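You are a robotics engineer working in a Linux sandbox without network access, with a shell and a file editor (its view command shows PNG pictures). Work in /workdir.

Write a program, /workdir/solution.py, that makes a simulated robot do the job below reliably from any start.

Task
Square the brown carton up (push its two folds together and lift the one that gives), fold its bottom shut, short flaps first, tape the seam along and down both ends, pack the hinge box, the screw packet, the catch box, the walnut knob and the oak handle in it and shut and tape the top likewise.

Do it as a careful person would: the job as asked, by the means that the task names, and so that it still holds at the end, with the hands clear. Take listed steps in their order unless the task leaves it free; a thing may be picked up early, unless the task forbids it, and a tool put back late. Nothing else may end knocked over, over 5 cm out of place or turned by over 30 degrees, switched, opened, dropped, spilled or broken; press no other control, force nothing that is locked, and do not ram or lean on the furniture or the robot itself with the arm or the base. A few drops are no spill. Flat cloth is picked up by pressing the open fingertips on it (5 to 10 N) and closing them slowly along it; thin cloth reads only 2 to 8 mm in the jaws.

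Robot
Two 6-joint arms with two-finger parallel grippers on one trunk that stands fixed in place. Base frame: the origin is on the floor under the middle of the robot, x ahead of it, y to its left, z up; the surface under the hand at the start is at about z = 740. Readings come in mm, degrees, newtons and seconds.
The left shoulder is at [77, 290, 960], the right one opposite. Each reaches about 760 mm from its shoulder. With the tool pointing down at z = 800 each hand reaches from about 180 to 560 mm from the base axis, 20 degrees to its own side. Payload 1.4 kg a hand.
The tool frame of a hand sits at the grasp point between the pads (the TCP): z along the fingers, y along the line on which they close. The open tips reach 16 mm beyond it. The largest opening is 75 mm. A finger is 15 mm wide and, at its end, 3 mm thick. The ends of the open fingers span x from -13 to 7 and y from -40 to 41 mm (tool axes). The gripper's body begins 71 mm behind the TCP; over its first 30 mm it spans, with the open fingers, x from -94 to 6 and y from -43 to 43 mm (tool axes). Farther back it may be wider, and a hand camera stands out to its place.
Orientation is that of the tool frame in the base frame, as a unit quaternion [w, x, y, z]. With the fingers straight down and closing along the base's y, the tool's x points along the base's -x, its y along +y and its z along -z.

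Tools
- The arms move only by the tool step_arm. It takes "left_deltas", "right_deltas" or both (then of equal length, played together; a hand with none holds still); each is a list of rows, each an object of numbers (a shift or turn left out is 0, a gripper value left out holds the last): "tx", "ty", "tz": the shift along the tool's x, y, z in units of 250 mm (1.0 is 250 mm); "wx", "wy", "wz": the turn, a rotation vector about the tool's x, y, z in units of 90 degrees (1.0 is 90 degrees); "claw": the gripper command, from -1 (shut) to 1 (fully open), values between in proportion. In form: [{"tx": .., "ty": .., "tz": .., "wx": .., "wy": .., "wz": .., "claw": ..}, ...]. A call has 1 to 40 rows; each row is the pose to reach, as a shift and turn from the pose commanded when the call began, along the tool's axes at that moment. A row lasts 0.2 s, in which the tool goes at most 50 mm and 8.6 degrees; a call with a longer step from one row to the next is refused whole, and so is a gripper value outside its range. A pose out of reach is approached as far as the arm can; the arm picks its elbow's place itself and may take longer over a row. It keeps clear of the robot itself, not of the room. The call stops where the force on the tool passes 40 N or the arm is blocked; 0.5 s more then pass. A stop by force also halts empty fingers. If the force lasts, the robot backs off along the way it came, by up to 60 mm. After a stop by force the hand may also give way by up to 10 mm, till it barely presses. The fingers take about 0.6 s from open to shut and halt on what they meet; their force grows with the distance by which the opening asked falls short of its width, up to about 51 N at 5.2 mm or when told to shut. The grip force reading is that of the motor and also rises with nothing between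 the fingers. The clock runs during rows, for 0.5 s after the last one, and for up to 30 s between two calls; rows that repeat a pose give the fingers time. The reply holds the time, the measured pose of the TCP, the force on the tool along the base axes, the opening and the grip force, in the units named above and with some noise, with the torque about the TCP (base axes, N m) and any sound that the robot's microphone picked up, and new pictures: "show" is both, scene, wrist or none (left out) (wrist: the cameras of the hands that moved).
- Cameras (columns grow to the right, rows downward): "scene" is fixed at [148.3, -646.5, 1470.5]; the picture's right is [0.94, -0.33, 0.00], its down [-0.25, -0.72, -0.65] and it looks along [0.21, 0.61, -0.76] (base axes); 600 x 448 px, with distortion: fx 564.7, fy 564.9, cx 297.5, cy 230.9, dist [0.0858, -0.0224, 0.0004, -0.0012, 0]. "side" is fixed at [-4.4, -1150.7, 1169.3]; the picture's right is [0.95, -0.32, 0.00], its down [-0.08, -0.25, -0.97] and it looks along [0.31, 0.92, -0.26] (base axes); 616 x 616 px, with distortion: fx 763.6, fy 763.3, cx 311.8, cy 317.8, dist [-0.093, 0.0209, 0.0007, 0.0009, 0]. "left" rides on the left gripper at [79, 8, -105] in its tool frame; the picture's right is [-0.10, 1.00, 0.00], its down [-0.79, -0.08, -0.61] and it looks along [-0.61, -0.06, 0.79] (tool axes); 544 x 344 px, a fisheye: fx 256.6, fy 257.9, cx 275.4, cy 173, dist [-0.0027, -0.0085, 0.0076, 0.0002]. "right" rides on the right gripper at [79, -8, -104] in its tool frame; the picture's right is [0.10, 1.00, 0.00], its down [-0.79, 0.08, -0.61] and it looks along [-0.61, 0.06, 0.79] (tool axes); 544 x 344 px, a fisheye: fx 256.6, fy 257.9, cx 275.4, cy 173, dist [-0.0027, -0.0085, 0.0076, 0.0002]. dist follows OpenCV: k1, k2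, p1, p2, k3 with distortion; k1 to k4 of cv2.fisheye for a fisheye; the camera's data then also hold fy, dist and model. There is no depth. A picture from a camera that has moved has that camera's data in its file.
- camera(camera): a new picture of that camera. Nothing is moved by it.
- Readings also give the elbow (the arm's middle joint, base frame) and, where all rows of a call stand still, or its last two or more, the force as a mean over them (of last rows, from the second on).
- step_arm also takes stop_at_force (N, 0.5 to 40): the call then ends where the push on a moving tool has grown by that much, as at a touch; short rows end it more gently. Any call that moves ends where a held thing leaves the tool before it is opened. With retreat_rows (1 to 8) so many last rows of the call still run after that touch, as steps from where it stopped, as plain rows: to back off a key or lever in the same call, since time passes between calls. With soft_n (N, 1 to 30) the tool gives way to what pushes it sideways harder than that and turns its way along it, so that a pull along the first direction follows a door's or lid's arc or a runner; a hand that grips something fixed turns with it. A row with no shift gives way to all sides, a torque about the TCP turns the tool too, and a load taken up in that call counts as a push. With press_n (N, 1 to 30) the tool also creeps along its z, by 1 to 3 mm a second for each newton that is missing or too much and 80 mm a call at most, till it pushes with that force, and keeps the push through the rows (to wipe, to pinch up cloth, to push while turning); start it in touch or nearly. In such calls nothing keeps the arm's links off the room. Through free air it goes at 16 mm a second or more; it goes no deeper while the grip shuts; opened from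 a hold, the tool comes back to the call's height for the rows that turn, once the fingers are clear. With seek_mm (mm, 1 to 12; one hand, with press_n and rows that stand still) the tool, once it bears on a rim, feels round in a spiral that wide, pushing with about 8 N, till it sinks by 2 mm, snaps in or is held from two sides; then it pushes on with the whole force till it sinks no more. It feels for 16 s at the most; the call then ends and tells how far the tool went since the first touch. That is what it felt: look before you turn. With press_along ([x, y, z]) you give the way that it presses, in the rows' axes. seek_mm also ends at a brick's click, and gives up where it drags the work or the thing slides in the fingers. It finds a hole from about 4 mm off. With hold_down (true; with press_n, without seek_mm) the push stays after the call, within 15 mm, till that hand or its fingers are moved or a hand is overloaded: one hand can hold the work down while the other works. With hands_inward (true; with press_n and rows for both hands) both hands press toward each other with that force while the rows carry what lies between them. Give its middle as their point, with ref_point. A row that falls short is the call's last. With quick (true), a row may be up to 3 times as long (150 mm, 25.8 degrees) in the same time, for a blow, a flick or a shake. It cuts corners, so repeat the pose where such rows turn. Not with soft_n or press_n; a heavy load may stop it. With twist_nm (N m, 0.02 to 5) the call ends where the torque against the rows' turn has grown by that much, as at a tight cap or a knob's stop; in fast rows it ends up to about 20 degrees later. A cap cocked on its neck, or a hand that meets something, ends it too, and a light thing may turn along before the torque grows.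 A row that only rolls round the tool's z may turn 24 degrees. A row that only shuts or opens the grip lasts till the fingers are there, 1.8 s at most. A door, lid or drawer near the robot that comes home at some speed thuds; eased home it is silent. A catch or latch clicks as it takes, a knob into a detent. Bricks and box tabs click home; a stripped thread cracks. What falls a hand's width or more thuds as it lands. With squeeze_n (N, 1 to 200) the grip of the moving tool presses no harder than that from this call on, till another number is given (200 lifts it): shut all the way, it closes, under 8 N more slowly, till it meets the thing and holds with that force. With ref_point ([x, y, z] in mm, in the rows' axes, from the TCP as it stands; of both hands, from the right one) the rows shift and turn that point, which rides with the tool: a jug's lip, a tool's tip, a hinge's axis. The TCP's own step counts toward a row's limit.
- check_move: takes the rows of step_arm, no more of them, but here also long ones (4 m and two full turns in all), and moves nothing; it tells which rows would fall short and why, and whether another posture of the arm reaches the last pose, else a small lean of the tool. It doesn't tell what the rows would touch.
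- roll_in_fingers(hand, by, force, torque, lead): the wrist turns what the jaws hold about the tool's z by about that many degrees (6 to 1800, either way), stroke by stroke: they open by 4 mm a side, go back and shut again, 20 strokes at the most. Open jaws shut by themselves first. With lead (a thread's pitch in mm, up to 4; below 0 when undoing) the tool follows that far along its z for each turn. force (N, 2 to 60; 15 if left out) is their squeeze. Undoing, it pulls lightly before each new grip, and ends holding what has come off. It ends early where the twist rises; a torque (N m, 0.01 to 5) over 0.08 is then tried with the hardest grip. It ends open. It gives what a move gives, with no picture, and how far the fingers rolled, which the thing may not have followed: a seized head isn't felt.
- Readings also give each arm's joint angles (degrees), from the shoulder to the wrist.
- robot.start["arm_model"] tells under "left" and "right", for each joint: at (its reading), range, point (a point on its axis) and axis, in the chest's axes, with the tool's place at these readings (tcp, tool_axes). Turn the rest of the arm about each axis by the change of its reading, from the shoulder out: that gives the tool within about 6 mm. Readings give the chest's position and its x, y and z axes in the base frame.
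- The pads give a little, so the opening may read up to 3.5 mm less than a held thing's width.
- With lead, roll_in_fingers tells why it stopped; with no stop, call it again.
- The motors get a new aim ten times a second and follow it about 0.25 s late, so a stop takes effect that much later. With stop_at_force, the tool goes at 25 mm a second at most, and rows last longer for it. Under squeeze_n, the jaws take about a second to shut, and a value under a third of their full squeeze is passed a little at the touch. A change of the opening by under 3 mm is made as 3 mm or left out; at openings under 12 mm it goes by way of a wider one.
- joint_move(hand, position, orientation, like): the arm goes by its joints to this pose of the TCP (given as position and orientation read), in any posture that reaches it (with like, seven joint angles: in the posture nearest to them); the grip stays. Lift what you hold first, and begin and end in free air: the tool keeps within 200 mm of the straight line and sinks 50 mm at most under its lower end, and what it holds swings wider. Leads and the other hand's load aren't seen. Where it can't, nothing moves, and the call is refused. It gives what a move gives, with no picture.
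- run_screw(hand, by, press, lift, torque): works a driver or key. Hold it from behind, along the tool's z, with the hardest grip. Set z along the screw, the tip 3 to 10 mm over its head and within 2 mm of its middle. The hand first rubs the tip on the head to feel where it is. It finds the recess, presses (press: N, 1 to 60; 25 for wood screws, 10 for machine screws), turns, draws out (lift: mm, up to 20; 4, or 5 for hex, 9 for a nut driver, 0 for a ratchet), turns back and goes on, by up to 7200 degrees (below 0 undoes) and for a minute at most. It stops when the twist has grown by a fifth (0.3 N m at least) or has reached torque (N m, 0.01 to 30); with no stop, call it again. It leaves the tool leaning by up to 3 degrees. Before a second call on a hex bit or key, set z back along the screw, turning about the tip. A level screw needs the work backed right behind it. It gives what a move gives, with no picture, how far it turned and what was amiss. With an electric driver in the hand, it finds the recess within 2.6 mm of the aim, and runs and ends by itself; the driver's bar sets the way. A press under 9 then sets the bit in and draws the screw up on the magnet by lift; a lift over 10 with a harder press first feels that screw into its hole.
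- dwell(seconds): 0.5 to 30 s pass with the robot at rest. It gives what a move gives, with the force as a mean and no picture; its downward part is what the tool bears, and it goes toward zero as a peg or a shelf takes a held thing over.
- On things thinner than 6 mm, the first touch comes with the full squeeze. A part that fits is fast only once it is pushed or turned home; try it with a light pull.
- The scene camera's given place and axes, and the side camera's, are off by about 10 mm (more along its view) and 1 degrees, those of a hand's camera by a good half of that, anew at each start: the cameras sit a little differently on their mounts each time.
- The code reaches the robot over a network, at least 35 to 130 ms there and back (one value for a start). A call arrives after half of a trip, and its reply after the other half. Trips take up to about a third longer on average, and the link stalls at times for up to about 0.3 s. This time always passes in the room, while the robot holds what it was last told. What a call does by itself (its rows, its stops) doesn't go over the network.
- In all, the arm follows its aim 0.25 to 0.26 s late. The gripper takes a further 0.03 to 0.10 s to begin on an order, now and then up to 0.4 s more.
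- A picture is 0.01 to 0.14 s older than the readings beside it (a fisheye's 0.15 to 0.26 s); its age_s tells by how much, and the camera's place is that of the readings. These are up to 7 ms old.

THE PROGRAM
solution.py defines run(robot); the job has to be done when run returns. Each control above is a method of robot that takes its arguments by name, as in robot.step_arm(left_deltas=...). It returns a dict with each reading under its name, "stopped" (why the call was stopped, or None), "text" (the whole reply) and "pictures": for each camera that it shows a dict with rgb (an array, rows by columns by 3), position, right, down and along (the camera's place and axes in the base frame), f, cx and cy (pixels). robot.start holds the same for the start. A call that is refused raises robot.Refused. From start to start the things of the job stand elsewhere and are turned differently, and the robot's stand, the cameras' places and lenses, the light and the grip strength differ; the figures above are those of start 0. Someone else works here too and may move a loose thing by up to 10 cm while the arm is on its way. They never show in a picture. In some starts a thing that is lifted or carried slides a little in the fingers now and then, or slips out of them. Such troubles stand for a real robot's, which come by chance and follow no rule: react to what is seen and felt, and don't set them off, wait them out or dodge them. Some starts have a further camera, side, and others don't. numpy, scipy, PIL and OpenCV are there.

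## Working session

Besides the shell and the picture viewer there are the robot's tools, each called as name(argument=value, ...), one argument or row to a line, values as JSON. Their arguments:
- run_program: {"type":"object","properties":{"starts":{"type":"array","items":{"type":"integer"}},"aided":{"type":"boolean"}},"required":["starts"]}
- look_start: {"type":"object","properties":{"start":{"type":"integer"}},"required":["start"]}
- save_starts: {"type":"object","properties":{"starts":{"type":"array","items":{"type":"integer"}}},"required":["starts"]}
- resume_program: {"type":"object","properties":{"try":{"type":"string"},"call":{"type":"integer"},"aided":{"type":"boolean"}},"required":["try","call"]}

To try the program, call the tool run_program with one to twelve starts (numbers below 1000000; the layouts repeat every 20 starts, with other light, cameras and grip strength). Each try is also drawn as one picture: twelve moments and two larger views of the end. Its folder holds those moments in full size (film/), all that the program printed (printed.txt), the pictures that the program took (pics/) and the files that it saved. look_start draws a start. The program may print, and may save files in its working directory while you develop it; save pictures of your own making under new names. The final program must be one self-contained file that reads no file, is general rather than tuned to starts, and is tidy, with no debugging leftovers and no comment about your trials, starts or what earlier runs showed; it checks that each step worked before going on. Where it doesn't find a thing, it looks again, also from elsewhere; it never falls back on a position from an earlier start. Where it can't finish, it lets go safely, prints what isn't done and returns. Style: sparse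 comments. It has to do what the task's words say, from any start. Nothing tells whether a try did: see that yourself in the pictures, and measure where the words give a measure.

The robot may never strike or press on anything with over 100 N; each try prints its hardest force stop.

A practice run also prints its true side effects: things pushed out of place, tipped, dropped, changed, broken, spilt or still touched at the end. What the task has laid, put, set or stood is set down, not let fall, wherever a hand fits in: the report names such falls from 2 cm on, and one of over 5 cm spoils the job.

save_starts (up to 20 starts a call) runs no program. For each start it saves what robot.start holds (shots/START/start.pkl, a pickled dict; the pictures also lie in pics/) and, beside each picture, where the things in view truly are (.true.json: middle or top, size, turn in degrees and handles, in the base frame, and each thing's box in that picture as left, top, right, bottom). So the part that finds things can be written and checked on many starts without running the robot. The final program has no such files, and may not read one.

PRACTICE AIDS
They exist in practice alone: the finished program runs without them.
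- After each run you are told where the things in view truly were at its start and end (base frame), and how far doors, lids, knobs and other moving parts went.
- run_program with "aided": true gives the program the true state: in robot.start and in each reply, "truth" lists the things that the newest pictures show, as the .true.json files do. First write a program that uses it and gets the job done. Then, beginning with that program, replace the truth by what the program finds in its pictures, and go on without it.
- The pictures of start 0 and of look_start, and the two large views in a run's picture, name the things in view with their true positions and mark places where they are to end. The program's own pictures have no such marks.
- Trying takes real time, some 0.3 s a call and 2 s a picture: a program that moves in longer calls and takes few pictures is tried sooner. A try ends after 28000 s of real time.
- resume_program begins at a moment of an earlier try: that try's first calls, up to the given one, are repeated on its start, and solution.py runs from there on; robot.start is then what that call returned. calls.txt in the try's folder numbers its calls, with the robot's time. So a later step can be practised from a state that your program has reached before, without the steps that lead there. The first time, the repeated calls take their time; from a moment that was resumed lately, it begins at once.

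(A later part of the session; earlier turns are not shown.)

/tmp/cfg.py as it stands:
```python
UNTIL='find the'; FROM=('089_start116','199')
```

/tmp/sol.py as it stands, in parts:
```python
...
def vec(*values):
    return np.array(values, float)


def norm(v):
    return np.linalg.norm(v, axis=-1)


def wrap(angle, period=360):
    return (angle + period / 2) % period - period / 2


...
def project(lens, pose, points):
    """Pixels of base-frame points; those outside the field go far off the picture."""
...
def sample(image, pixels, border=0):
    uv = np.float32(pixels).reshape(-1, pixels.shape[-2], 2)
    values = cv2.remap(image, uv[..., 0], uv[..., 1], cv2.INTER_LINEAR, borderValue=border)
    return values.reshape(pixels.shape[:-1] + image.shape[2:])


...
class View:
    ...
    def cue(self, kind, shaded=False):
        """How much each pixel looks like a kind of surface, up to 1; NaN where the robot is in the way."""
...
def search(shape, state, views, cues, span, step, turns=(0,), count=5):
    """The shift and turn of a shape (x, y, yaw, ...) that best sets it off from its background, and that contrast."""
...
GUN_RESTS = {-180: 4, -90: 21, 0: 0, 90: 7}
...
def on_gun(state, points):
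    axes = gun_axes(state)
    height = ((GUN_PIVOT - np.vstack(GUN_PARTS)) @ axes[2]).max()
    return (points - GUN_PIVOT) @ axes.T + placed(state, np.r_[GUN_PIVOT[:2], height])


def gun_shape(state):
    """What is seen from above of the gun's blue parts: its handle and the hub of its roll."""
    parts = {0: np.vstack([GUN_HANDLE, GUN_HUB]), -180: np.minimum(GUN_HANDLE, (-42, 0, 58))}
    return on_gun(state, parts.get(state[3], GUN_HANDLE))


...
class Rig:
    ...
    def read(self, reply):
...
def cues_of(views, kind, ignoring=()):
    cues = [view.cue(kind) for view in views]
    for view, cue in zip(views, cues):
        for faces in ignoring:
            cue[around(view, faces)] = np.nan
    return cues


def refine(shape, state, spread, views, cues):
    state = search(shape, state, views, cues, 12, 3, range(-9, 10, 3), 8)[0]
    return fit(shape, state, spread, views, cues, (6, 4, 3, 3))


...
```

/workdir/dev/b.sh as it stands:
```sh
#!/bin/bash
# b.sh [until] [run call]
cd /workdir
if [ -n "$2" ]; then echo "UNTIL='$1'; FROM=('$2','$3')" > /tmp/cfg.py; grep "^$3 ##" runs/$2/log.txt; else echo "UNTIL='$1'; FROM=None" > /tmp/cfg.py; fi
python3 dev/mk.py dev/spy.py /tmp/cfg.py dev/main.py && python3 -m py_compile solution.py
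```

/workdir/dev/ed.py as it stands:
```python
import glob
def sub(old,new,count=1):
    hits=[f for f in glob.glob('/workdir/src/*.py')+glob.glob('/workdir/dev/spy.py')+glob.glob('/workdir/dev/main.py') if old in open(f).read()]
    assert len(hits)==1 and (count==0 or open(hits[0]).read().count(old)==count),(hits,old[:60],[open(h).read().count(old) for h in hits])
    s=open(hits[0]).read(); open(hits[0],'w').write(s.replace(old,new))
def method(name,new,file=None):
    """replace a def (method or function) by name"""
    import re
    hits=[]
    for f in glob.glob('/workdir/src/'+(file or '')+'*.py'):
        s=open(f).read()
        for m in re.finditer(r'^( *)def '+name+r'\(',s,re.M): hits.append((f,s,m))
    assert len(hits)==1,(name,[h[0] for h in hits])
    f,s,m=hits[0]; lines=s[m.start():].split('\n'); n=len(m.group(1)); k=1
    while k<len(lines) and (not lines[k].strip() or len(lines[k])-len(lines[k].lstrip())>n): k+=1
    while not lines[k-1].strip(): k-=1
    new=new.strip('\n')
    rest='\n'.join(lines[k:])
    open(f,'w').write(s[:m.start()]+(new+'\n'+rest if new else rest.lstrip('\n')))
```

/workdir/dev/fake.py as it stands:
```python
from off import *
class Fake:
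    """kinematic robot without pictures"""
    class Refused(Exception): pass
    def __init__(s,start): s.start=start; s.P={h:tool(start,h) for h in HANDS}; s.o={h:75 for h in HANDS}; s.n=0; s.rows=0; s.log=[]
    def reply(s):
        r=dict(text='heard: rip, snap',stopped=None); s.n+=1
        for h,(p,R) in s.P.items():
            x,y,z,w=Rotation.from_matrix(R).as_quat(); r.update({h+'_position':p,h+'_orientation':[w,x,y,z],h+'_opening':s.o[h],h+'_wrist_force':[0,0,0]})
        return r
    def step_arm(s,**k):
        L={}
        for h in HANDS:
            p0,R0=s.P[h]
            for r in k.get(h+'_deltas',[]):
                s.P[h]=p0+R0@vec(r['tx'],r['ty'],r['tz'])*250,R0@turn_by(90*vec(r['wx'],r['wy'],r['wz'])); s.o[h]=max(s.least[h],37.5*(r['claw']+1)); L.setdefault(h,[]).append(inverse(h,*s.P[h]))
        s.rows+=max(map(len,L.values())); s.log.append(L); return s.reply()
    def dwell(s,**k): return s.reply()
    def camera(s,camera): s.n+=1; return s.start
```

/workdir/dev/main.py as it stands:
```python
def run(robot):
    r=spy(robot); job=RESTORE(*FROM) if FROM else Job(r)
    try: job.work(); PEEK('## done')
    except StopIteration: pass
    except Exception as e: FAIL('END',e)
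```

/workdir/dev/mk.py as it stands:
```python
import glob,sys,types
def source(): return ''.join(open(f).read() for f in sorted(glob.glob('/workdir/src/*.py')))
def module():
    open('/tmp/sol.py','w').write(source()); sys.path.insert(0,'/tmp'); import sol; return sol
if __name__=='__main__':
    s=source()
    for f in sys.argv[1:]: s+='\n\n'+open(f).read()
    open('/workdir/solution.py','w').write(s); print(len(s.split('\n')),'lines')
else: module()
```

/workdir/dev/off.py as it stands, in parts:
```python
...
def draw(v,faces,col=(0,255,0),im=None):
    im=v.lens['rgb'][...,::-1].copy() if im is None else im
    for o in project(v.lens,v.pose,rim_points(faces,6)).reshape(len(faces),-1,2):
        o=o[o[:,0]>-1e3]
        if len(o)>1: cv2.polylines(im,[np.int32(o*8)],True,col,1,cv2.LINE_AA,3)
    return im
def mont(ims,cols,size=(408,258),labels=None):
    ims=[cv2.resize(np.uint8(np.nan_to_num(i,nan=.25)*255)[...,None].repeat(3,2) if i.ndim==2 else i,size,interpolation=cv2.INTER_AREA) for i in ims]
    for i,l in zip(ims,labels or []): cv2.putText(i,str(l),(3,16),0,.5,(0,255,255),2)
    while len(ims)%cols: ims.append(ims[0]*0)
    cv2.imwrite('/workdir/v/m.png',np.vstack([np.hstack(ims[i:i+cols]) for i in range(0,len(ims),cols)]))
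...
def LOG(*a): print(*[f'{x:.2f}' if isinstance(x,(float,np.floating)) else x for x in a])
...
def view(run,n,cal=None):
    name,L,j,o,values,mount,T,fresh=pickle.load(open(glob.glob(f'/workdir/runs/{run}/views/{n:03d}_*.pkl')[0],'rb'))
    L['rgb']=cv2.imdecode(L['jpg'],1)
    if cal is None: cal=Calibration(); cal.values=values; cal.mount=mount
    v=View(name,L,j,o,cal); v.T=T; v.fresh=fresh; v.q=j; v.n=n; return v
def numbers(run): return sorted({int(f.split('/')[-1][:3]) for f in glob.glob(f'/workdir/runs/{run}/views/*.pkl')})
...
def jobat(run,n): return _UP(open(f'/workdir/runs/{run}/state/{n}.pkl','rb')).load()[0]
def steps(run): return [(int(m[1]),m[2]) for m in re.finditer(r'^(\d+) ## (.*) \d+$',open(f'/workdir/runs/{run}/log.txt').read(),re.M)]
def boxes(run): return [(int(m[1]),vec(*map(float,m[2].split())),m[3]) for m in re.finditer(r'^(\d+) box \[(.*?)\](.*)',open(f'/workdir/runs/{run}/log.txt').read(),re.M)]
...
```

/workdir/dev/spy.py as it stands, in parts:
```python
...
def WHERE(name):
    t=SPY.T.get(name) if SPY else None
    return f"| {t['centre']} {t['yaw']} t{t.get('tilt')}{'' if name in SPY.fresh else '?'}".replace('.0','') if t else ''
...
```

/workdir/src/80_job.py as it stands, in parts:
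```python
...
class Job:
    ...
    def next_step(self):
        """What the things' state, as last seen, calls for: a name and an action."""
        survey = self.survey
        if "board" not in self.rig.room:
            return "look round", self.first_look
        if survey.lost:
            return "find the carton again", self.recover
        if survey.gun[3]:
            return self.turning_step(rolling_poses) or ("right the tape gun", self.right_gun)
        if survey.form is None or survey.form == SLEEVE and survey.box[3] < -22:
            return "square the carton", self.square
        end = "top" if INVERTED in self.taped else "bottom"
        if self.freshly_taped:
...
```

```bash
cd /workdir && cat > /tmp/t.py <<'EOF'
from off import *
run='093_start116'; print([n for n in numbers(run) if 264<n<283])
V=[view(run,n) for n in (268,270,272)]
mont([draw(v,gun_shape(vec(507,-495,50,0))) for v in V]+[v.cue('blue') for v in V],3)
EOF
dev/py /tmp/t.py; cat src/40_fit.py
```

```text
[268, 270, 272, 274, 276, 278, 280, 282]


# ---------------------------------------------------------------- fitting shapes to outlines

SLACK_SPREAD = vec(0.12, 0.05, 0.05, 0.25, 0.25, 0.5)
BLOOM = 0.3


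def outline(view, pose, faces, count, margin=0):
    """Which rim points of the faces lie on their common outline, with pixels and outward normals."""
    points = rim_points(faces, count)[:, :, 1:]
    sides = (np.roll(faces, -1, 1) - faces)[:, :, None]
    pixels = project(view.lens, pose, points).reshape(-1, 2)
    along = project(view.lens, pose, points + 0.01 * sides).reshape(-1, 2) - pixels
    normals = along[:, ::-1] * (1, -1) / (norm(along)[:, None] + 1e-9)
    mask = np.float32(silhouette(view.lens, pose, faces, margin))
    step = sample(mask, pixels + margin - 2.2 * normals, np.nan) - sample(mask, pixels + margin + 2.2 * normals, np.nan)
    index = np.flatnonzero(abs(step) > 0.8)
    return index, pixels[index], (normals * np.sign(step)[:, None])[index]


def rim_of(faces, count):
    return rim_points(faces, count)[:, :, 1:].reshape(-1, 3)


def search(shape, state, views, cues, span, step, turns=(0,), count=5):
    """The shift and turn of a shape (x, y, yaw, ...) that best sets it off from its background, and that contrast."""
    line = np.arange(-(span // step), span // step + 1) * step
    shifts = np.stack(np.meshgrid(line, line, [0.0]), -1).reshape(-1, 1, 3)
    trials = np.array(state, float) + np.outer(turns, np.arange(len(state)) == 2)
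    totals, seen = np.zeros((2, len(trials), len(shifts)))
    poses = [view.pose for view in views]
    for number, faces in enumerate(map(shape, trials)):
        for view, pose, cue in zip(views, poses, cues):
            index, pixels, normals = outline(view, pose, faces, count, 150)
            if len(index) < 4:
                continue
            points = rim_of(faces, count)[index]
            out = rays(view.lens, pose, pixels + normals) - rays(view.lens, pose, pixels)
            out *= max(step, 3) / norm(out)[:, None]
            inner, outer = (sample(cue, project(view.lens, pose, points + side * out + shifts), np.nan)
                            for side in (-1, 1))
            totals[number] += np.nansum(np.clip(inner - outer, -1, 1), axis=1)
            seen[number] += np.isfinite(inner - outer).sum(axis=1)
    scores = totals / np.maximum(seen, max(0.8 * seen.max(), 4 * count))
    number, shift = np.unravel_index(scores.argmax(), scores.shape)
    trials[number, :2] += shifts[shift, 0, :2]
    return trials[number], scores.max()


def edges(view, cue, faces, count, reach):
    """Where the cue drops across the outline: rim point numbers, pixels, normals, and how many were looked for."""
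    index, pixels, normals = outline(view, view.pose, faces, count)
    if not len(index):
        return index, pixels, normals, 0
    steps = np.arange(-reach - 1.5, reach + 1.6, 0.5)
    profile = sample(cue, pixels[:, None] + steps[:, None] * normals[:, None], np.nan)
    steps = steps[3:-3]
    drop = profile[:, :-6] - profile[:, 6:]
    visible = np.isfinite(drop[:, abs(steps) <= 3]).all(axis=1)
    drop = np.nan_to_num(drop) * (1 - 0.3 * (steps / reach) ** 2)
    peak = drop.max(axis=1, keepdims=True)
    weight = np.maximum(drop - 0.6 * peak, 0) * (abs(steps - steps[drop.argmax(axis=1)][:, None]) < 2.6) + 1e-9
    found = pixels + normals * (weight @ steps / weight.sum(axis=1) - BLOOM)[:, None]
    good = visible & (peak[:, 0] > 0.18)
    return index[good], found[good], normals[good], visible.sum()


def slopes(function, size, step=0.02):
    value = function(np.zeros(size))
    return value, np.array([(function(step * unit) - value) / step for unit in np.eye(size)]).T


def fit(shape, state, spread, views, cues, reaches=(8, 6, 4, 3, 3), count=12, starts=None, calibrate=False):
    """Least squares of a shape's state on its outlines; gives it with the share of the outline that agrees."""
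    prior, state = np.array(state, float), np.array(state, float)
    calibration, size = views[0].calibration, len(prior)
    spreads = np.r_[spread, calibration.spread, np.tile(SLACK_SPREAD, len(views))]
    for view in views:
        view.slack = np.zeros(6)
    for reach in reaches:
        offset = np.r_[state - prior, calibration.values * calibrate, np.ravel([view.slack for view in views])]
        normal, gradient = np.diag(spreads ** -2.0), offset / spreads ** 2
        agreeing = wanted = 0
        for number, (view, cue) in enumerate(zip(views, cues)):
            index, found, normals, visible = edges(view, cue, shape(starts[number] if starts else state), count, reach)
            wanted += visible
            if len(index) < 4:
                continue
            pose, points = view.pose, rim_of(shape(state), count)[index]

            def misses(pose, points):
                return ((project(view.lens, pose, points) - found) * normals).sum(axis=1)

            jacobian = np.zeros((len(index), len(spreads)))
            miss, jacobian[:, :size] = slopes(lambda d: misses(pose, rim_of(shape(state + d), count)[index]), size)
            if calibrate:
                part = jacobian[:, size:][:, calibration.PART[view.name]]
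                part[:] = slopes(lambda d: misses(calibration.camera(view, d), points), part.shape[1])[1]
            if view.name in HANDS:
                part = jacobian[:, size + len(calibration.values) + 6 * number:][:, :6]
                part[:] = slopes(lambda d: misses(calibration.camera(view, slack=d), points), 6)[1]
            weight = 3 / count / (1 + (miss / (60 if starts else reach / 3)) ** 2)
            normal += jacobian.T @ (jacobian * weight[:, None])
            gradient += jacobian.T @ (weight * miss)
            agreeing += (abs(miss) < 2).sum()
        change = -np.linalg.solve(normal, gradient)
        state += change[:size]
        calibration.values += change[size:][:len(calibration.values)]
        for view, slack in zip(views, change[-6 * len(views):].reshape(-1, 6)):
            view.slack = view.slack + slack
        starts = None
    return state, agreeing / max(wanted, 2 * count)
```

View /workdir/v/m.png

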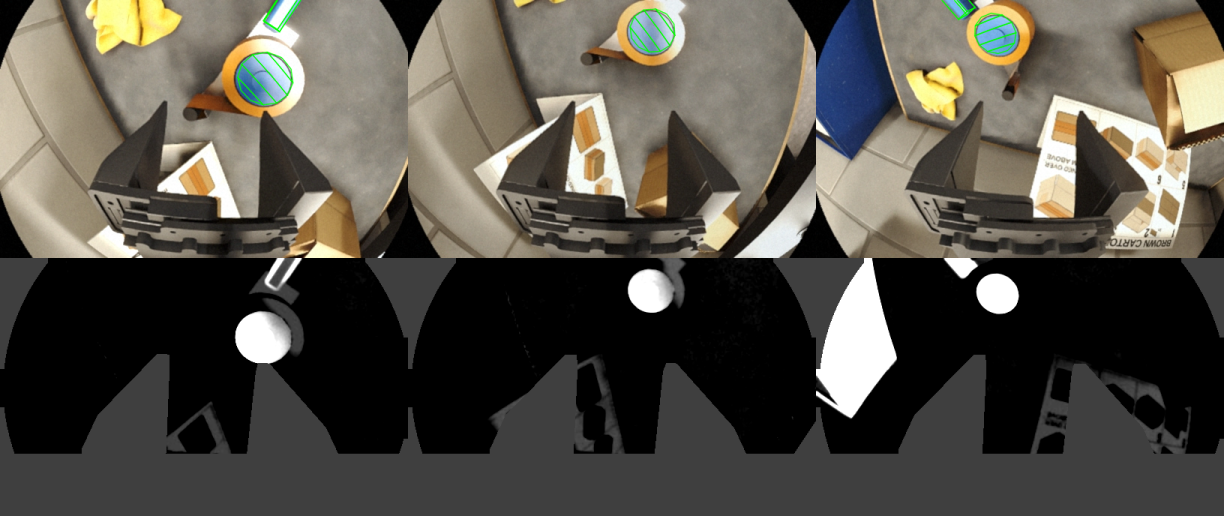

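```bash
cd /workdir && cat > /tmp/e.py <<'EOF'
from ed import *
method('match_gun','''
def share_on(masks, views, points):
    """The share of the points that fall on a mask in at least one view."""
    return np.max([sample(np.float32(mask), project(view.lens, view.pose, points))
                   for view, mask in zip(views, masks)], axis=0).mean()


def match_gun(views, near, span, rolls):
    """The gun's likeliest state, how much of its blue outline agrees, and whether enough is seen to be sure."""
    blue, orange, matches = cues_of(views, "blue"), cues_of(views, "orange"), [(0, None, 0, False)]
    bluish = [cv2.dilate(np.uint8(cue > 0.4), np.ones((9, 9), np.uint8)) for cue in blue]
    for roll in rolls:
        for turns in np.array_split(range(0, 360, 8), 2 if roll else 3):
            state, contrast = search(gun_shape, np.r_[near[:2], 0, roll], views, blue, span, 8, turns)
            if contrast < 0.35:
                continue
            state[:3], agreement = refine(lambda place: gun_shape([*place, roll]), state[:3], (20, 20, 10), views, blue)
            tape = search(roll_shape, state, views, orange, 6, 6)[1]
            spine = on_gun(state, np.linspace((-140, -17, 29), (40, -17, 29), 7))
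            seen = (2 * share_on(bluish, views, spine[:4]) + share_on([view.clear for view in views], views, spine[4:])) / 3
            sure = seen > 0.9 and (agreement > max(0.5, 0.9 - tape) and tape > 0.2 or agreement > 0.8 and roll == 0)
            matches.append(((agreement + tape) * seen, state, agreement, sure))
    LOG("gun", *[f"{a.round()} {b:.2f} {_:.2f} {c}" for _, a, b, c in sorted(matches[1:], key=lambda m: -m[0])[:2]], WHERE("blue tape gun"))
    return max(matches, key=lambda match: match[0])[1:]
''')
EOF
dev/py /tmp/e.py; cat > dev/guneval.py <<'EOF'
from off import *
for run in sys.argv[1:]:
    L=open(f'/workdir/runs/{run}/log.txt').read().split('\n'); prev=0; step=''; N=[int(f.split('/')[-1][:3]) for f in sorted(glob.glob(f'/workdir/runs/{run}/views/*right.pkl'))]
    for l in L:
        m=re.match(r'(\d+) (\S+)',l)
        if not m: continue
        n=int(m[1])
        if m[2]=='##': step=l
        g=re.match(r'\d+ gun \[(.*?)\] (\S+) (\S+) (\S+)',l)
        if g:
            st=vec(*map(float,g[1].split())); V=[view(run,k) for k in N if prev<k<=n][-3:]
            first='look round' in step; wide=first or len(V)>1
            o=[]; sol.LOG=lambda *a:o.append(' '.join(a[1:3]))
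            if wide:
                s,a,sure=match_gun(V,st,200 if first else 130,[0] if first else GUN_RESTS)
                same=s is not None and norm(s[:2]-st[:2])<8 and abs(wrap(s[2]-st[2]))<6 and s[3]==st[3] and str(sure)==g[4]
                if not same: print(run,n,'WAS',g[1],g[2],g[4],'NOW',o[0],l[l.find('|'):] if '|' in l else '')
                else: print('.',end='')
        prev=n
EOF
(PYTHONUNBUFFERED=1 timeout 570 dev/py dev/guneval.py 093_start116 094_start106 $(cd runs; ls -d 088_* 079_*)  > /tmp/d1.txt 2>&1 & PYTHONUNBUFFERED=1 timeout 570 dev/py dev/guneval.py $(cd runs; ls -d 089_* 075_*) > /tmp/d2.txt 2>&1; wait; cat /tmp/d1.txt /tmp/d2.txt | tr -s ' ' | cut -c1-220)
```

```text
093_start116 272 WAS 492. -441. 305. 0. 0.53 True NOW [ 509. -490. 49. 0.] 0.98 0.80 False [ 501. -399. 92. -90.] 0.45 0.58 False | [507, -503, 769] 50 t0
....079_start40 44 WAS 326.9 -480.2 353.4 0.39 | NOW [ 143. -493. 173. 0.] 0.73 0.77 False [ 327. -480. 354. 0.] 0.64 0.62 False | [329, -476, 769] -7 t0
Traceback (most recent call last):
 File "/workdir/dev/guneval.py", line 16, in <module>
 same=s is not None and norm(s[:2]-st[:2])<8 and abs(wrap(s[2]-st[2]))<6 and s[3]==st[3] and str(sure)==g[4]
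 ~~^^^
IndexError: index 3 is out of bounds for axis 0 with size 3
Traceback (most recent call last):
 File "/workdir/dev/guneval.py", line 16, in <module>
 same=s is not None and norm(s[:2]-st[:2])<8 and abs(wrap(s[2]-st[2]))<6 and s[3]==st[3] and str(sure)==g[4]
 ~~^^^
IndexError: index 3 is out of bounds for axis 0 with size 3
```

```bash
cd /workdir && sed -i 's/ and s\[3\]==st\[3\] and str(sure)==g\[4\]/ and s[3]==np.r_[st,0][3] and (str(sure)==g[4] or sure and len(V)>1 or len(V)==1)/' dev/guneval.py; (PYTHONUNBUFFERED=1 timeout 570 dev/py dev/guneval.py $(cd runs; ls -d 088_* 079_*)  > /tmp/d1.txt 2>&1 & PYTHONUNBUFFERED=1 timeout 570 dev/py dev/guneval.py $(cd runs; ls -d 089_* 075_*) > /tmp/d2.txt 2>&1; wait; cat /tmp/d1.txt /tmp/d2.txt | tr -s ' ' | cut -c1-220)
```

```text
079_start40 44 WAS 326.9 -480.2 353.4 0.39 | NOW [ 143. -493. 173. 0.] 0.73 0.77 False [ 327. -480. 354. 0.] 0.64 0.62 False | [329, -476, 769] -7 t0
.079_start45 44 WAS 347.2 -517.5 188.5 0.48 | NOW [ 521. -457. 8. 0.] 0.83 1.46 False [ 347. -517. 188. 0.] 0.64 0.64 False | [525, -449, 769] 9 t0
.079_start48 45 WAS 283.1 -643.5 199. 0.51 | NOW [ 445. -553. 18. 0.] 0.79 1.35 True [ 283. -645. 200. 0.] 0.52 0.51 False | [443, -552, 769] 20 t0
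...079_start53 43 WAS 398.2 -609.2 188.1 0.51 | NOW [ 573. -549. 8. 0.] 0.74 1.35 False [ 398. -609. 188. 0.] 0.48 0.48 False | [580, -549, 769] 7 t0
.....079_start57 199 WAS 435. -622.8 240. 0.48 | NOW [ 438. -630. 251. -180.] 0.62 0.63 False [ 444. -627. 251. 90.] 0.60 0.62 False | [478, -444, 789] 78 t90
079_start57 219 WAS 466.9 -439.9 76.4 0.48 | NOW [ 459. -440. 77. -90.] 0.74 1.64 True [ 474. -438. 72. 90.] 0.68 0.85 False | [478, -444, 789] 78 t90
079_start57 225 WAS 483.8 -448.3 64.5 0.45 | NOW [ 457. -447. 77. -90.] 0.74 1.37 False [ 464. -443. 76. 90.] 0.79 1.28 False | [478, -444, 789] 78 t90
079_start57 229 WAS 466.3 -440.2 76.7 0.48 | NOW [ 459. -440. 77. -90.] 0.79 1.61 True [ 474. -438. 71. 90.] 0.64 0.83 False | [478, -444, 789] 78 t90
079_start57 247 WAS 444.2 -440.4 84.5 0.36 | NOW [ 474. -442. 69. -90.] 0.60 0.63 False [ 411. -503. 169. 90.] 0.45 0.32 False | [478, -444, 789] 78 t90
079_start57 251 WAS 452.2 -437.5 77.9 0.44 | NOW [ 459. -441. 77. -90.] 0.86 1.63 True [ 474. -438. 72. 90.] 0.57 0.84 False | [478, -444, 789] 78 t90
079_start57 257 WAS 481.8 -441.9 65.9 0.44 | NOW [ 459. -439. 77. -90.] 0.79 1.54 True [ 473. -439. 72. 90.] 0.68 1.02 True | [478, -444, 789] 78 t90
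079_start57 282 WAS 472.9 -472.6 256.7 0.41 | NOW [ 459. -445. 81. -90.] 0.80 1.26 True [ 462. -450. 80. 90.] 0.62 0.88 False | [480, -446, 789] 82 t90
079_start57 288 WAS 454.7 -625.1 251.1 0.51 | NOW [ 468. -628. 264. 90.] 0.50 0.49 False [ 471. -619. 263. -90.] 0.49 0.49 False | [480, -446, 789] 82 t90
079_start57 310 WAS 468.5 -437.7 76.6 0.36 | NOW [ 481. -431. 75. 90.] 0.56 0.88 False [ 458. -455. 82. -90.] 0.80 0.83 False | [479, -452, 789] 82 t90
079_start57 314 WAS 476. -449.2 71.5 0.49 | NOW [ 460. -450. 80. -90.] 0.77 1.63 True [ 471. -447. 76. 90.] 0.79 1.21 True | [479, -452, 789] 82 t90
079_start57 318 WAS 458.3 -629.6 259.3 0.57 | NOW [ 455. -636. 252. 90.] 0.69 0.72 False [ 457. -648. 259. -180.] 0.62 0.58 False | [479, -452, 789] 82 t90
079_start57 322 WAS 457.2 -638.3 253.3 0.40 | NOW [ 459. -637. 256. 90.] 0.67 0.69 False [ 455. -648. 258. -180.] 0.56 0.60 False | [479, -452, 789] 82 t90
079_start57 342 WAS 467.3 -437.3 77.3 0.39 | NOW [ 457. -455. 82. -90.] 0.79 0.82 False [ 509. -424. 62. -180.] 0.46 0.53 False | [479, -452, 789] 82 t90
079_start57 346 WAS 478. -450. 70.9 0.48 | NOW [ 460. -450. 81. -90.] 0.77 1.64 True [ 474. -448. 75. 90.] 0.80 1.01 True | [479, -452, 789] 82 t90
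079_start57 350 WAS 458.1 -630.9 259.3 0.52 | NOW [ 463. -636. 258. 90.] 0.61 0.63 False [ 456. -648. 258. -180.] 0.61 0.57 False | [479, -452, 789] 82 t90
079_start57 354 WAS 456. -635.6 258.1 0.41 | NOW [ 459. -637. 256. 90.] 0.68 0.70 False [ 456. -648. 259. -180.] 0.57 0.62 False | [479, -452, 789] 82 t90
079_start57 374 WAS 467.9 -436.9 77.1 0.37 | NOW [ 480. -430. 75. 90.] 0.62 1.04 False [ 457. -456. 82. -90.] 0.79 0.84 False | [479, -452, 789] 82 t90
079_start57 378 WAS 475.8 -448.2 71.3 0.53 | NOW [ 459. -449. 81. -90.] 0.74 1.63 True [ 470. -446. 77. 90.] 0.73 1.20 True | [479, -452, 789] 82 t90
079_start57 382 WAS 457.5 -630.1 259. 0.53 | NOW [ 463. -636. 258. 90.] 0.61 0.65 False [ 456. -648. 258. -180.] 0.62 0.56 False | [479, -452, 789] 82 t90
079_start57 386 WAS 456.3 -637.9 252.9 0.41 | NOW [ 459. -637. 256. 90.] 0.69 0.71 False [ 466. -649. 263. -180.] 0.55 0.59 False | [479, -452, 789] 82 t90
079_start57 406 WAS 467.3 -437.3 77.3 0.38 | NOW [ 457. -455. 82. -90.] 0.79 0.83 False [ 496. -431. 68. 90.] 0.46 0.60 False | [479, -452, 789] 82 t90
079_start57 410 WAS 477.8 -449.9 71.1 0.49 | NOW [ 458. -451. 81. -90.] 0.81 1.72 True [ 473. -448. 76. 90.] 0.77 1.07 True | [479, -452, 789] 82 t90
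079_start57 414 WAS 457.9 -631.5 259.2 0.54 | NOW [ 463. -637. 258. 90.] 0.60 0.63 False [ 456. -648. 258. -180.] 0.63 0.59 False | [479, -452, 789] 82 t90
079_start57 418 WAS 459.5 -636. 259.8 0.42 | NOW [ 459. -637. 256. 90.] 0.67 0.69 False [ 466. -649. 263. -180.] 0.55 0.58 False | [479, -452, 789] 82 t90
079_start57 438 WAS 467.1 -437.4 77.3 0.36 | NOW [ 458. -455. 82. -90.] 0.83 0.85 False [ 508. -424. 63. -180.] 0.44 0.53 False | [479, -452, 789] 82 t90
079_start57 442 WAS 478. -449.8 71. 0.47 | NOW [ 459. -450. 81. -90.] 0.81 1.73 True [ 474. -448. 75. 90.] 0.77 1.00 True | [479, -452, 789] 82 t90
079_start57 446 WAS 457.7 -631.1 259.1 0.51 | NOW [ 462. -636. 258. 90.] 0.61 0.64 False [ 456. -648. 258. -180.] 0.63 0.58 False | [479, -452, 789] 82 t90
079_start57 450 WAS 459.7 -635.9 259.9 0.42 | NOW [ 459. -637. 256. 90.] 0.68 0.70 False [ 466. -649. 263. -180.] 0.56 0.61 False | [479, -452, 789] 82 t90
..........088_start70 43 WAS 268. -634. 181. 0. 0.45 | NOW [ 448. -597. 1. 0.] 0.83 1.54 False [ 450. -598. 360. 0.] 0.74 1.41 False | [459, -599, 769] 1 t0
..088_start72 49 WAS 285. -565. 198. 0. 0.58 | NOW [ 448. -477. 18. 0.] 0.94 1.58 True [ 284. -566. 198. 0.] 0.58 0.57 False | [450, -476, 769] 18 t0
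088_start72 215 WAS 337. -855. 178. -90. 0.40 [ NOW [ 336. -855. 178. -90.] 0.40 0.50 False [ 466. -983. 267. -180.] 0.40 0.46 False | [457, -121, 975] 97 t83?
088_start72 219 WAS 468. -973. 289. -180. 0.44 [ NOW [ 476. -1073. 98. 0.] 0.52 0.57 False [ 468. -974. 288. -180.] 0.43 0.51 False | [457, -121, 975] 97 t83?
088_start72 231 WAS 493. -970. 273. -90. 0.47 [ NOW [ 493. -970. 273. -90.] 0.47 0.42 False [ 500. -976. 273. 90.] 0.33 0.33 False | [457, -121, 975] 97 t83?
088_start72 236 WAS 482. -976. 306. -180. 0.27 | NOW [ 479. -946. 317. -90.] 0.27 0.28 False | [457, -121, 975] 97 t83?
088_start72 242 WAS 467. -978. 281. -180. 0.46 [ NOW [ 428. -973. 282. -90.] 0.47 0.47 False [ 442. -982. 273. 90.] 0.40 0.43 False | [457, -121, 975] 97 t83?
088_start72 246 WAS 517. -1027. 5. -90. 0.42 [ NOW [ 400. -1006. 273. 90.] 0.46 0.49 False [ 646. -1022. 365. -90.] 0.43 0.43 False | [457, -121, 975] 97 t83?
088_start72 268 WAS 336. -856. 179. -90. 0.39 [ NOW [ 421. -802. 101. 90.] 0.55 0.58 False [ 336. -855. 178. -90.] 0.42 0.52 False | [457, -121, 975] 97 t83?
088_start72 272 WAS 467. -973. 289. -180. 0.45 [ NOW [ 474. -1065. 98. 0.] 0.53 0.56 False [ 394. -981. 270. -90.] 0.52 0.49 False | [457, -121, 975] 97 t83?
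088_start72 282 WAS 523. -1029. 7. -90. 0.53 [ NOW [ 527. -1056. 364. -90.] 0.48 0.56 False [ 461. -973. 289. -180.] 0.47 0.55 False | [457, -121, 975] 97 t83?
088_start72 286 WAS 333. -1017. 274. 90. 0.60 [ NOW [ 333. -1017. 274. 90.] 0.60 0.53 False [ 414. -978. 269. -90.] 0.49 0.49 False | [457, -121, 975] 97 t83?
088_start72 308 WAS 475. -975. 286. -180. 0.45 [ NOW [ 470. -983. 273. -180.] 0.39 0.46 False [ 438. -975. 276. -90.] 0.47 0.41 False | [457, -121, 975] 97 t83?
088_start72 312 WAS 516. -1003. 4. -90. 0.37 [ NOW [ 401. -1004. 273. 90.] 0.49 0.52 False [ 644. -985. 362. -90.] 0.40 0.40 False | [457, -121, 975] 97 t83?
088_start72 322 WAS 370. -825. 8. -90. 0.50 [ NOW [ 371. -824. 8. -90.] 0.51 0.67 False [ 370. -829. 366. -90.] 0.49 0.53 False | [457, -121, 975] 97 t83?
088_start72 326 WAS 524. -1014. 4. -90. 0.48 [ NOW [ 639. -982. 366. -90.] 0.44 0.44 False [ 639. -983. 6. -90.] 0.43 0.43 False | [457, -121, 975] 97 t83?
088_start72 348 WAS 477. -973. 289. -180. 0.44 [ NOW [ 475. -975. 286. -180.] 0.44 0.51 False [ 432. -976. 275. -90.] 0.48 0.43 False | [457, -121, 975] 97 t83?
088_start72 352 WAS 494. -1073. 100. -180. 0.39 [ NOW [ 402. -1005. 274. 90.] 0.46 0.48 False [ 493. -1056. 100. -180.] 0.38 0.43 False | [457, -121, 975] 97 t83?
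088_start72 364 WAS 407. -860. 184. 90. 0.32 [ NOW [ 482. -970. 274. -90.] 0.45 0.45 False [ 433. -790. 103. -90.] 0.36 0.45 False | [457, -121, 975] 97 t83?
088_start72 370 WAS 413. -980. 276. -90. 0.53 [ NOW [ 526. -1027. 6. -90.] 0.61 0.62 False [ 411. -980. 275. -90.] 0.53 0.55 False | [457, -121, 975] 97 t83?
088_start72 374 WAS 543. -1043. 362. 90. 0.55 [ NOW [ 544. -1059. 354. 90.] 0.54 0.69 False [ 537. -1030. 12. 90.] 0.52 0.56 False | [457, -121, 975] 97 t83?
088_start72 396 WAS 477. -973. 288. -180. 0.44 [ NOW [ 468. -984. 269. -180.] 0.40 0.51 False [ 436. -976. 275. -90.] 0.49 0.44 False | [457, -121, 975] 97 t83?
088_start72 400 WAS 491. -1049. 99. -180. 0.40 [ NOW [ 401. -1004. 273. 90.] 0.46 0.49 False [ 491. -1054. 99. -180.] 0.39 0.44 False | [457, -121, 975] 97 t83?
088_start72 412 WAS 407. -860. 184. 90. 0.31 [ NOW [ 408. -860. 184. 90.] 0.32 0.54 False [ 435. -790. 102. -90.] 0.35 0.46 False | [457, -121, 975] 97 t83?
088_start72 418 WAS 410. -981. 275. -90. 0.52 [ NOW [ 532. -1078. 6. -90.] 0.62 0.65 False [ 411. -980. 275. -90.] 0.53 0.55 False | [457, -121, 975] 97 t83?
088_start72 422 WAS 483. -1133. 96. 0. 0.48 [ NOW [ 543. -1049. -2. 90.] 0.59 0.73 False [ 542. -1039. 360. 90.] 0.56 0.70 False | [457, -121, 975] 97 t83?
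088_start72 444 WAS 344. -869. 184. 90. 0.46 [ NOW [ 335. -854. 178. -90.] 0.38 0.48 False [ 404. -805. 107. 90.] 0.44 0.47 False | [457, -121, 975] 97 t83?
088_start72 448 WAS 467. -973. 289. -180. 0.45 [ NOW [ 379. -988. 274. 90.] 0.49 0.57 False [ 468. -973. 289. -180.] 0.45 0.55 False | [457, -121, 975] 97 t83?
088_start72 460 WAS 408. -860. 183. 90. 0.32 [ NOW [ 494. -970. 273. -90.] 0.48 0.42 False [ 418. -802. 110. 90.] 0.39 0.42 False | [457, -121, 975] 97 t83?
088_start72 466 WAS 398. -981. 273. -90. 0.55 [ NOW [ 355. -992. 273. 90.] 0.42 0.43 False [ 349. -994. 272. -180.] 0.39 0.42 False | [457, -121, 975] 97 t83?
088_start72 470 WAS 531. -1058. 3. -90. 0.39 [ NOW [ 533. -1025. 10. 90.] 0.58 0.71 False [ 533. -1022. 369. 90.] 0.59 0.70 False | [457, -121, 975] 97 t83?
088_start73 43 WAS 394. -609. 188. 0. 0.43 | NOW [ 570. -551. 7. 0.] 0.64 1.27 False [ 394. -609. 188. 0.] 0.46 0.46 False | [580, -549, 769] 7 t0
.............075_start17 44 WAS 196.5 -482.7 167. 0.47 | NOW [ 382. -493. 346. 0.] 0.92 1.34 True [ 196. -483. 167. 0.] 0.55 0.71 False | [382, -483, 769] -13 t0
...075_start25 44 WAS 346.9 -516.9 188.4 0.39 | NOW [ 521. -457. 8. 0.] 0.84 1.24 False [ 352. -517. 190. 0.] 0.64 0.64 False | [525, -449, 769] 9 t0
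...075_start39 43 WAS 254.9 -550.7 163.9 0.48 | NOW [ 445. -572. 343. 0.] 0.81 1.62 True [ 255. -550. 164. 0.] 0.64 0.64 False | [444, -561, 769] -16 t0
...........089_start112 44 WAS 291. -566. 199. 0. 0.61 False NOW [ 449. -476. 19. 0.] 0.89 1.57 False [ 291. -566. 199. 0.] 0.58 0.51 False 
.......089_start116 233 WAS 463. -967. 276. -90. 0.43 False NOW [ 454. -968. 275. -90.] 0.45 0.45 False [ 430. -979. 263. -180.] 0.36 0.38 False 
....
```

```bash
cd /workdir && rm -rf dev/src_100 && cp -r src dev/src_100 && dev/b.sh && PYTHONUNBUFFERED=1 dev/py dev/dry.py 0 16 9 | cut -c1-200; df -h /workdir | tail -1
```

```text
2264 lines
0 12 s 287 3364 | flat [ 420 -110 -88] 9
16 12 s 298 3556 | flat [ 360 -70 -104] 14
9 11 s 298 3428 | flat [360 -70 -96] 14
/dev/vda        252G   14G   68G  17% /
```

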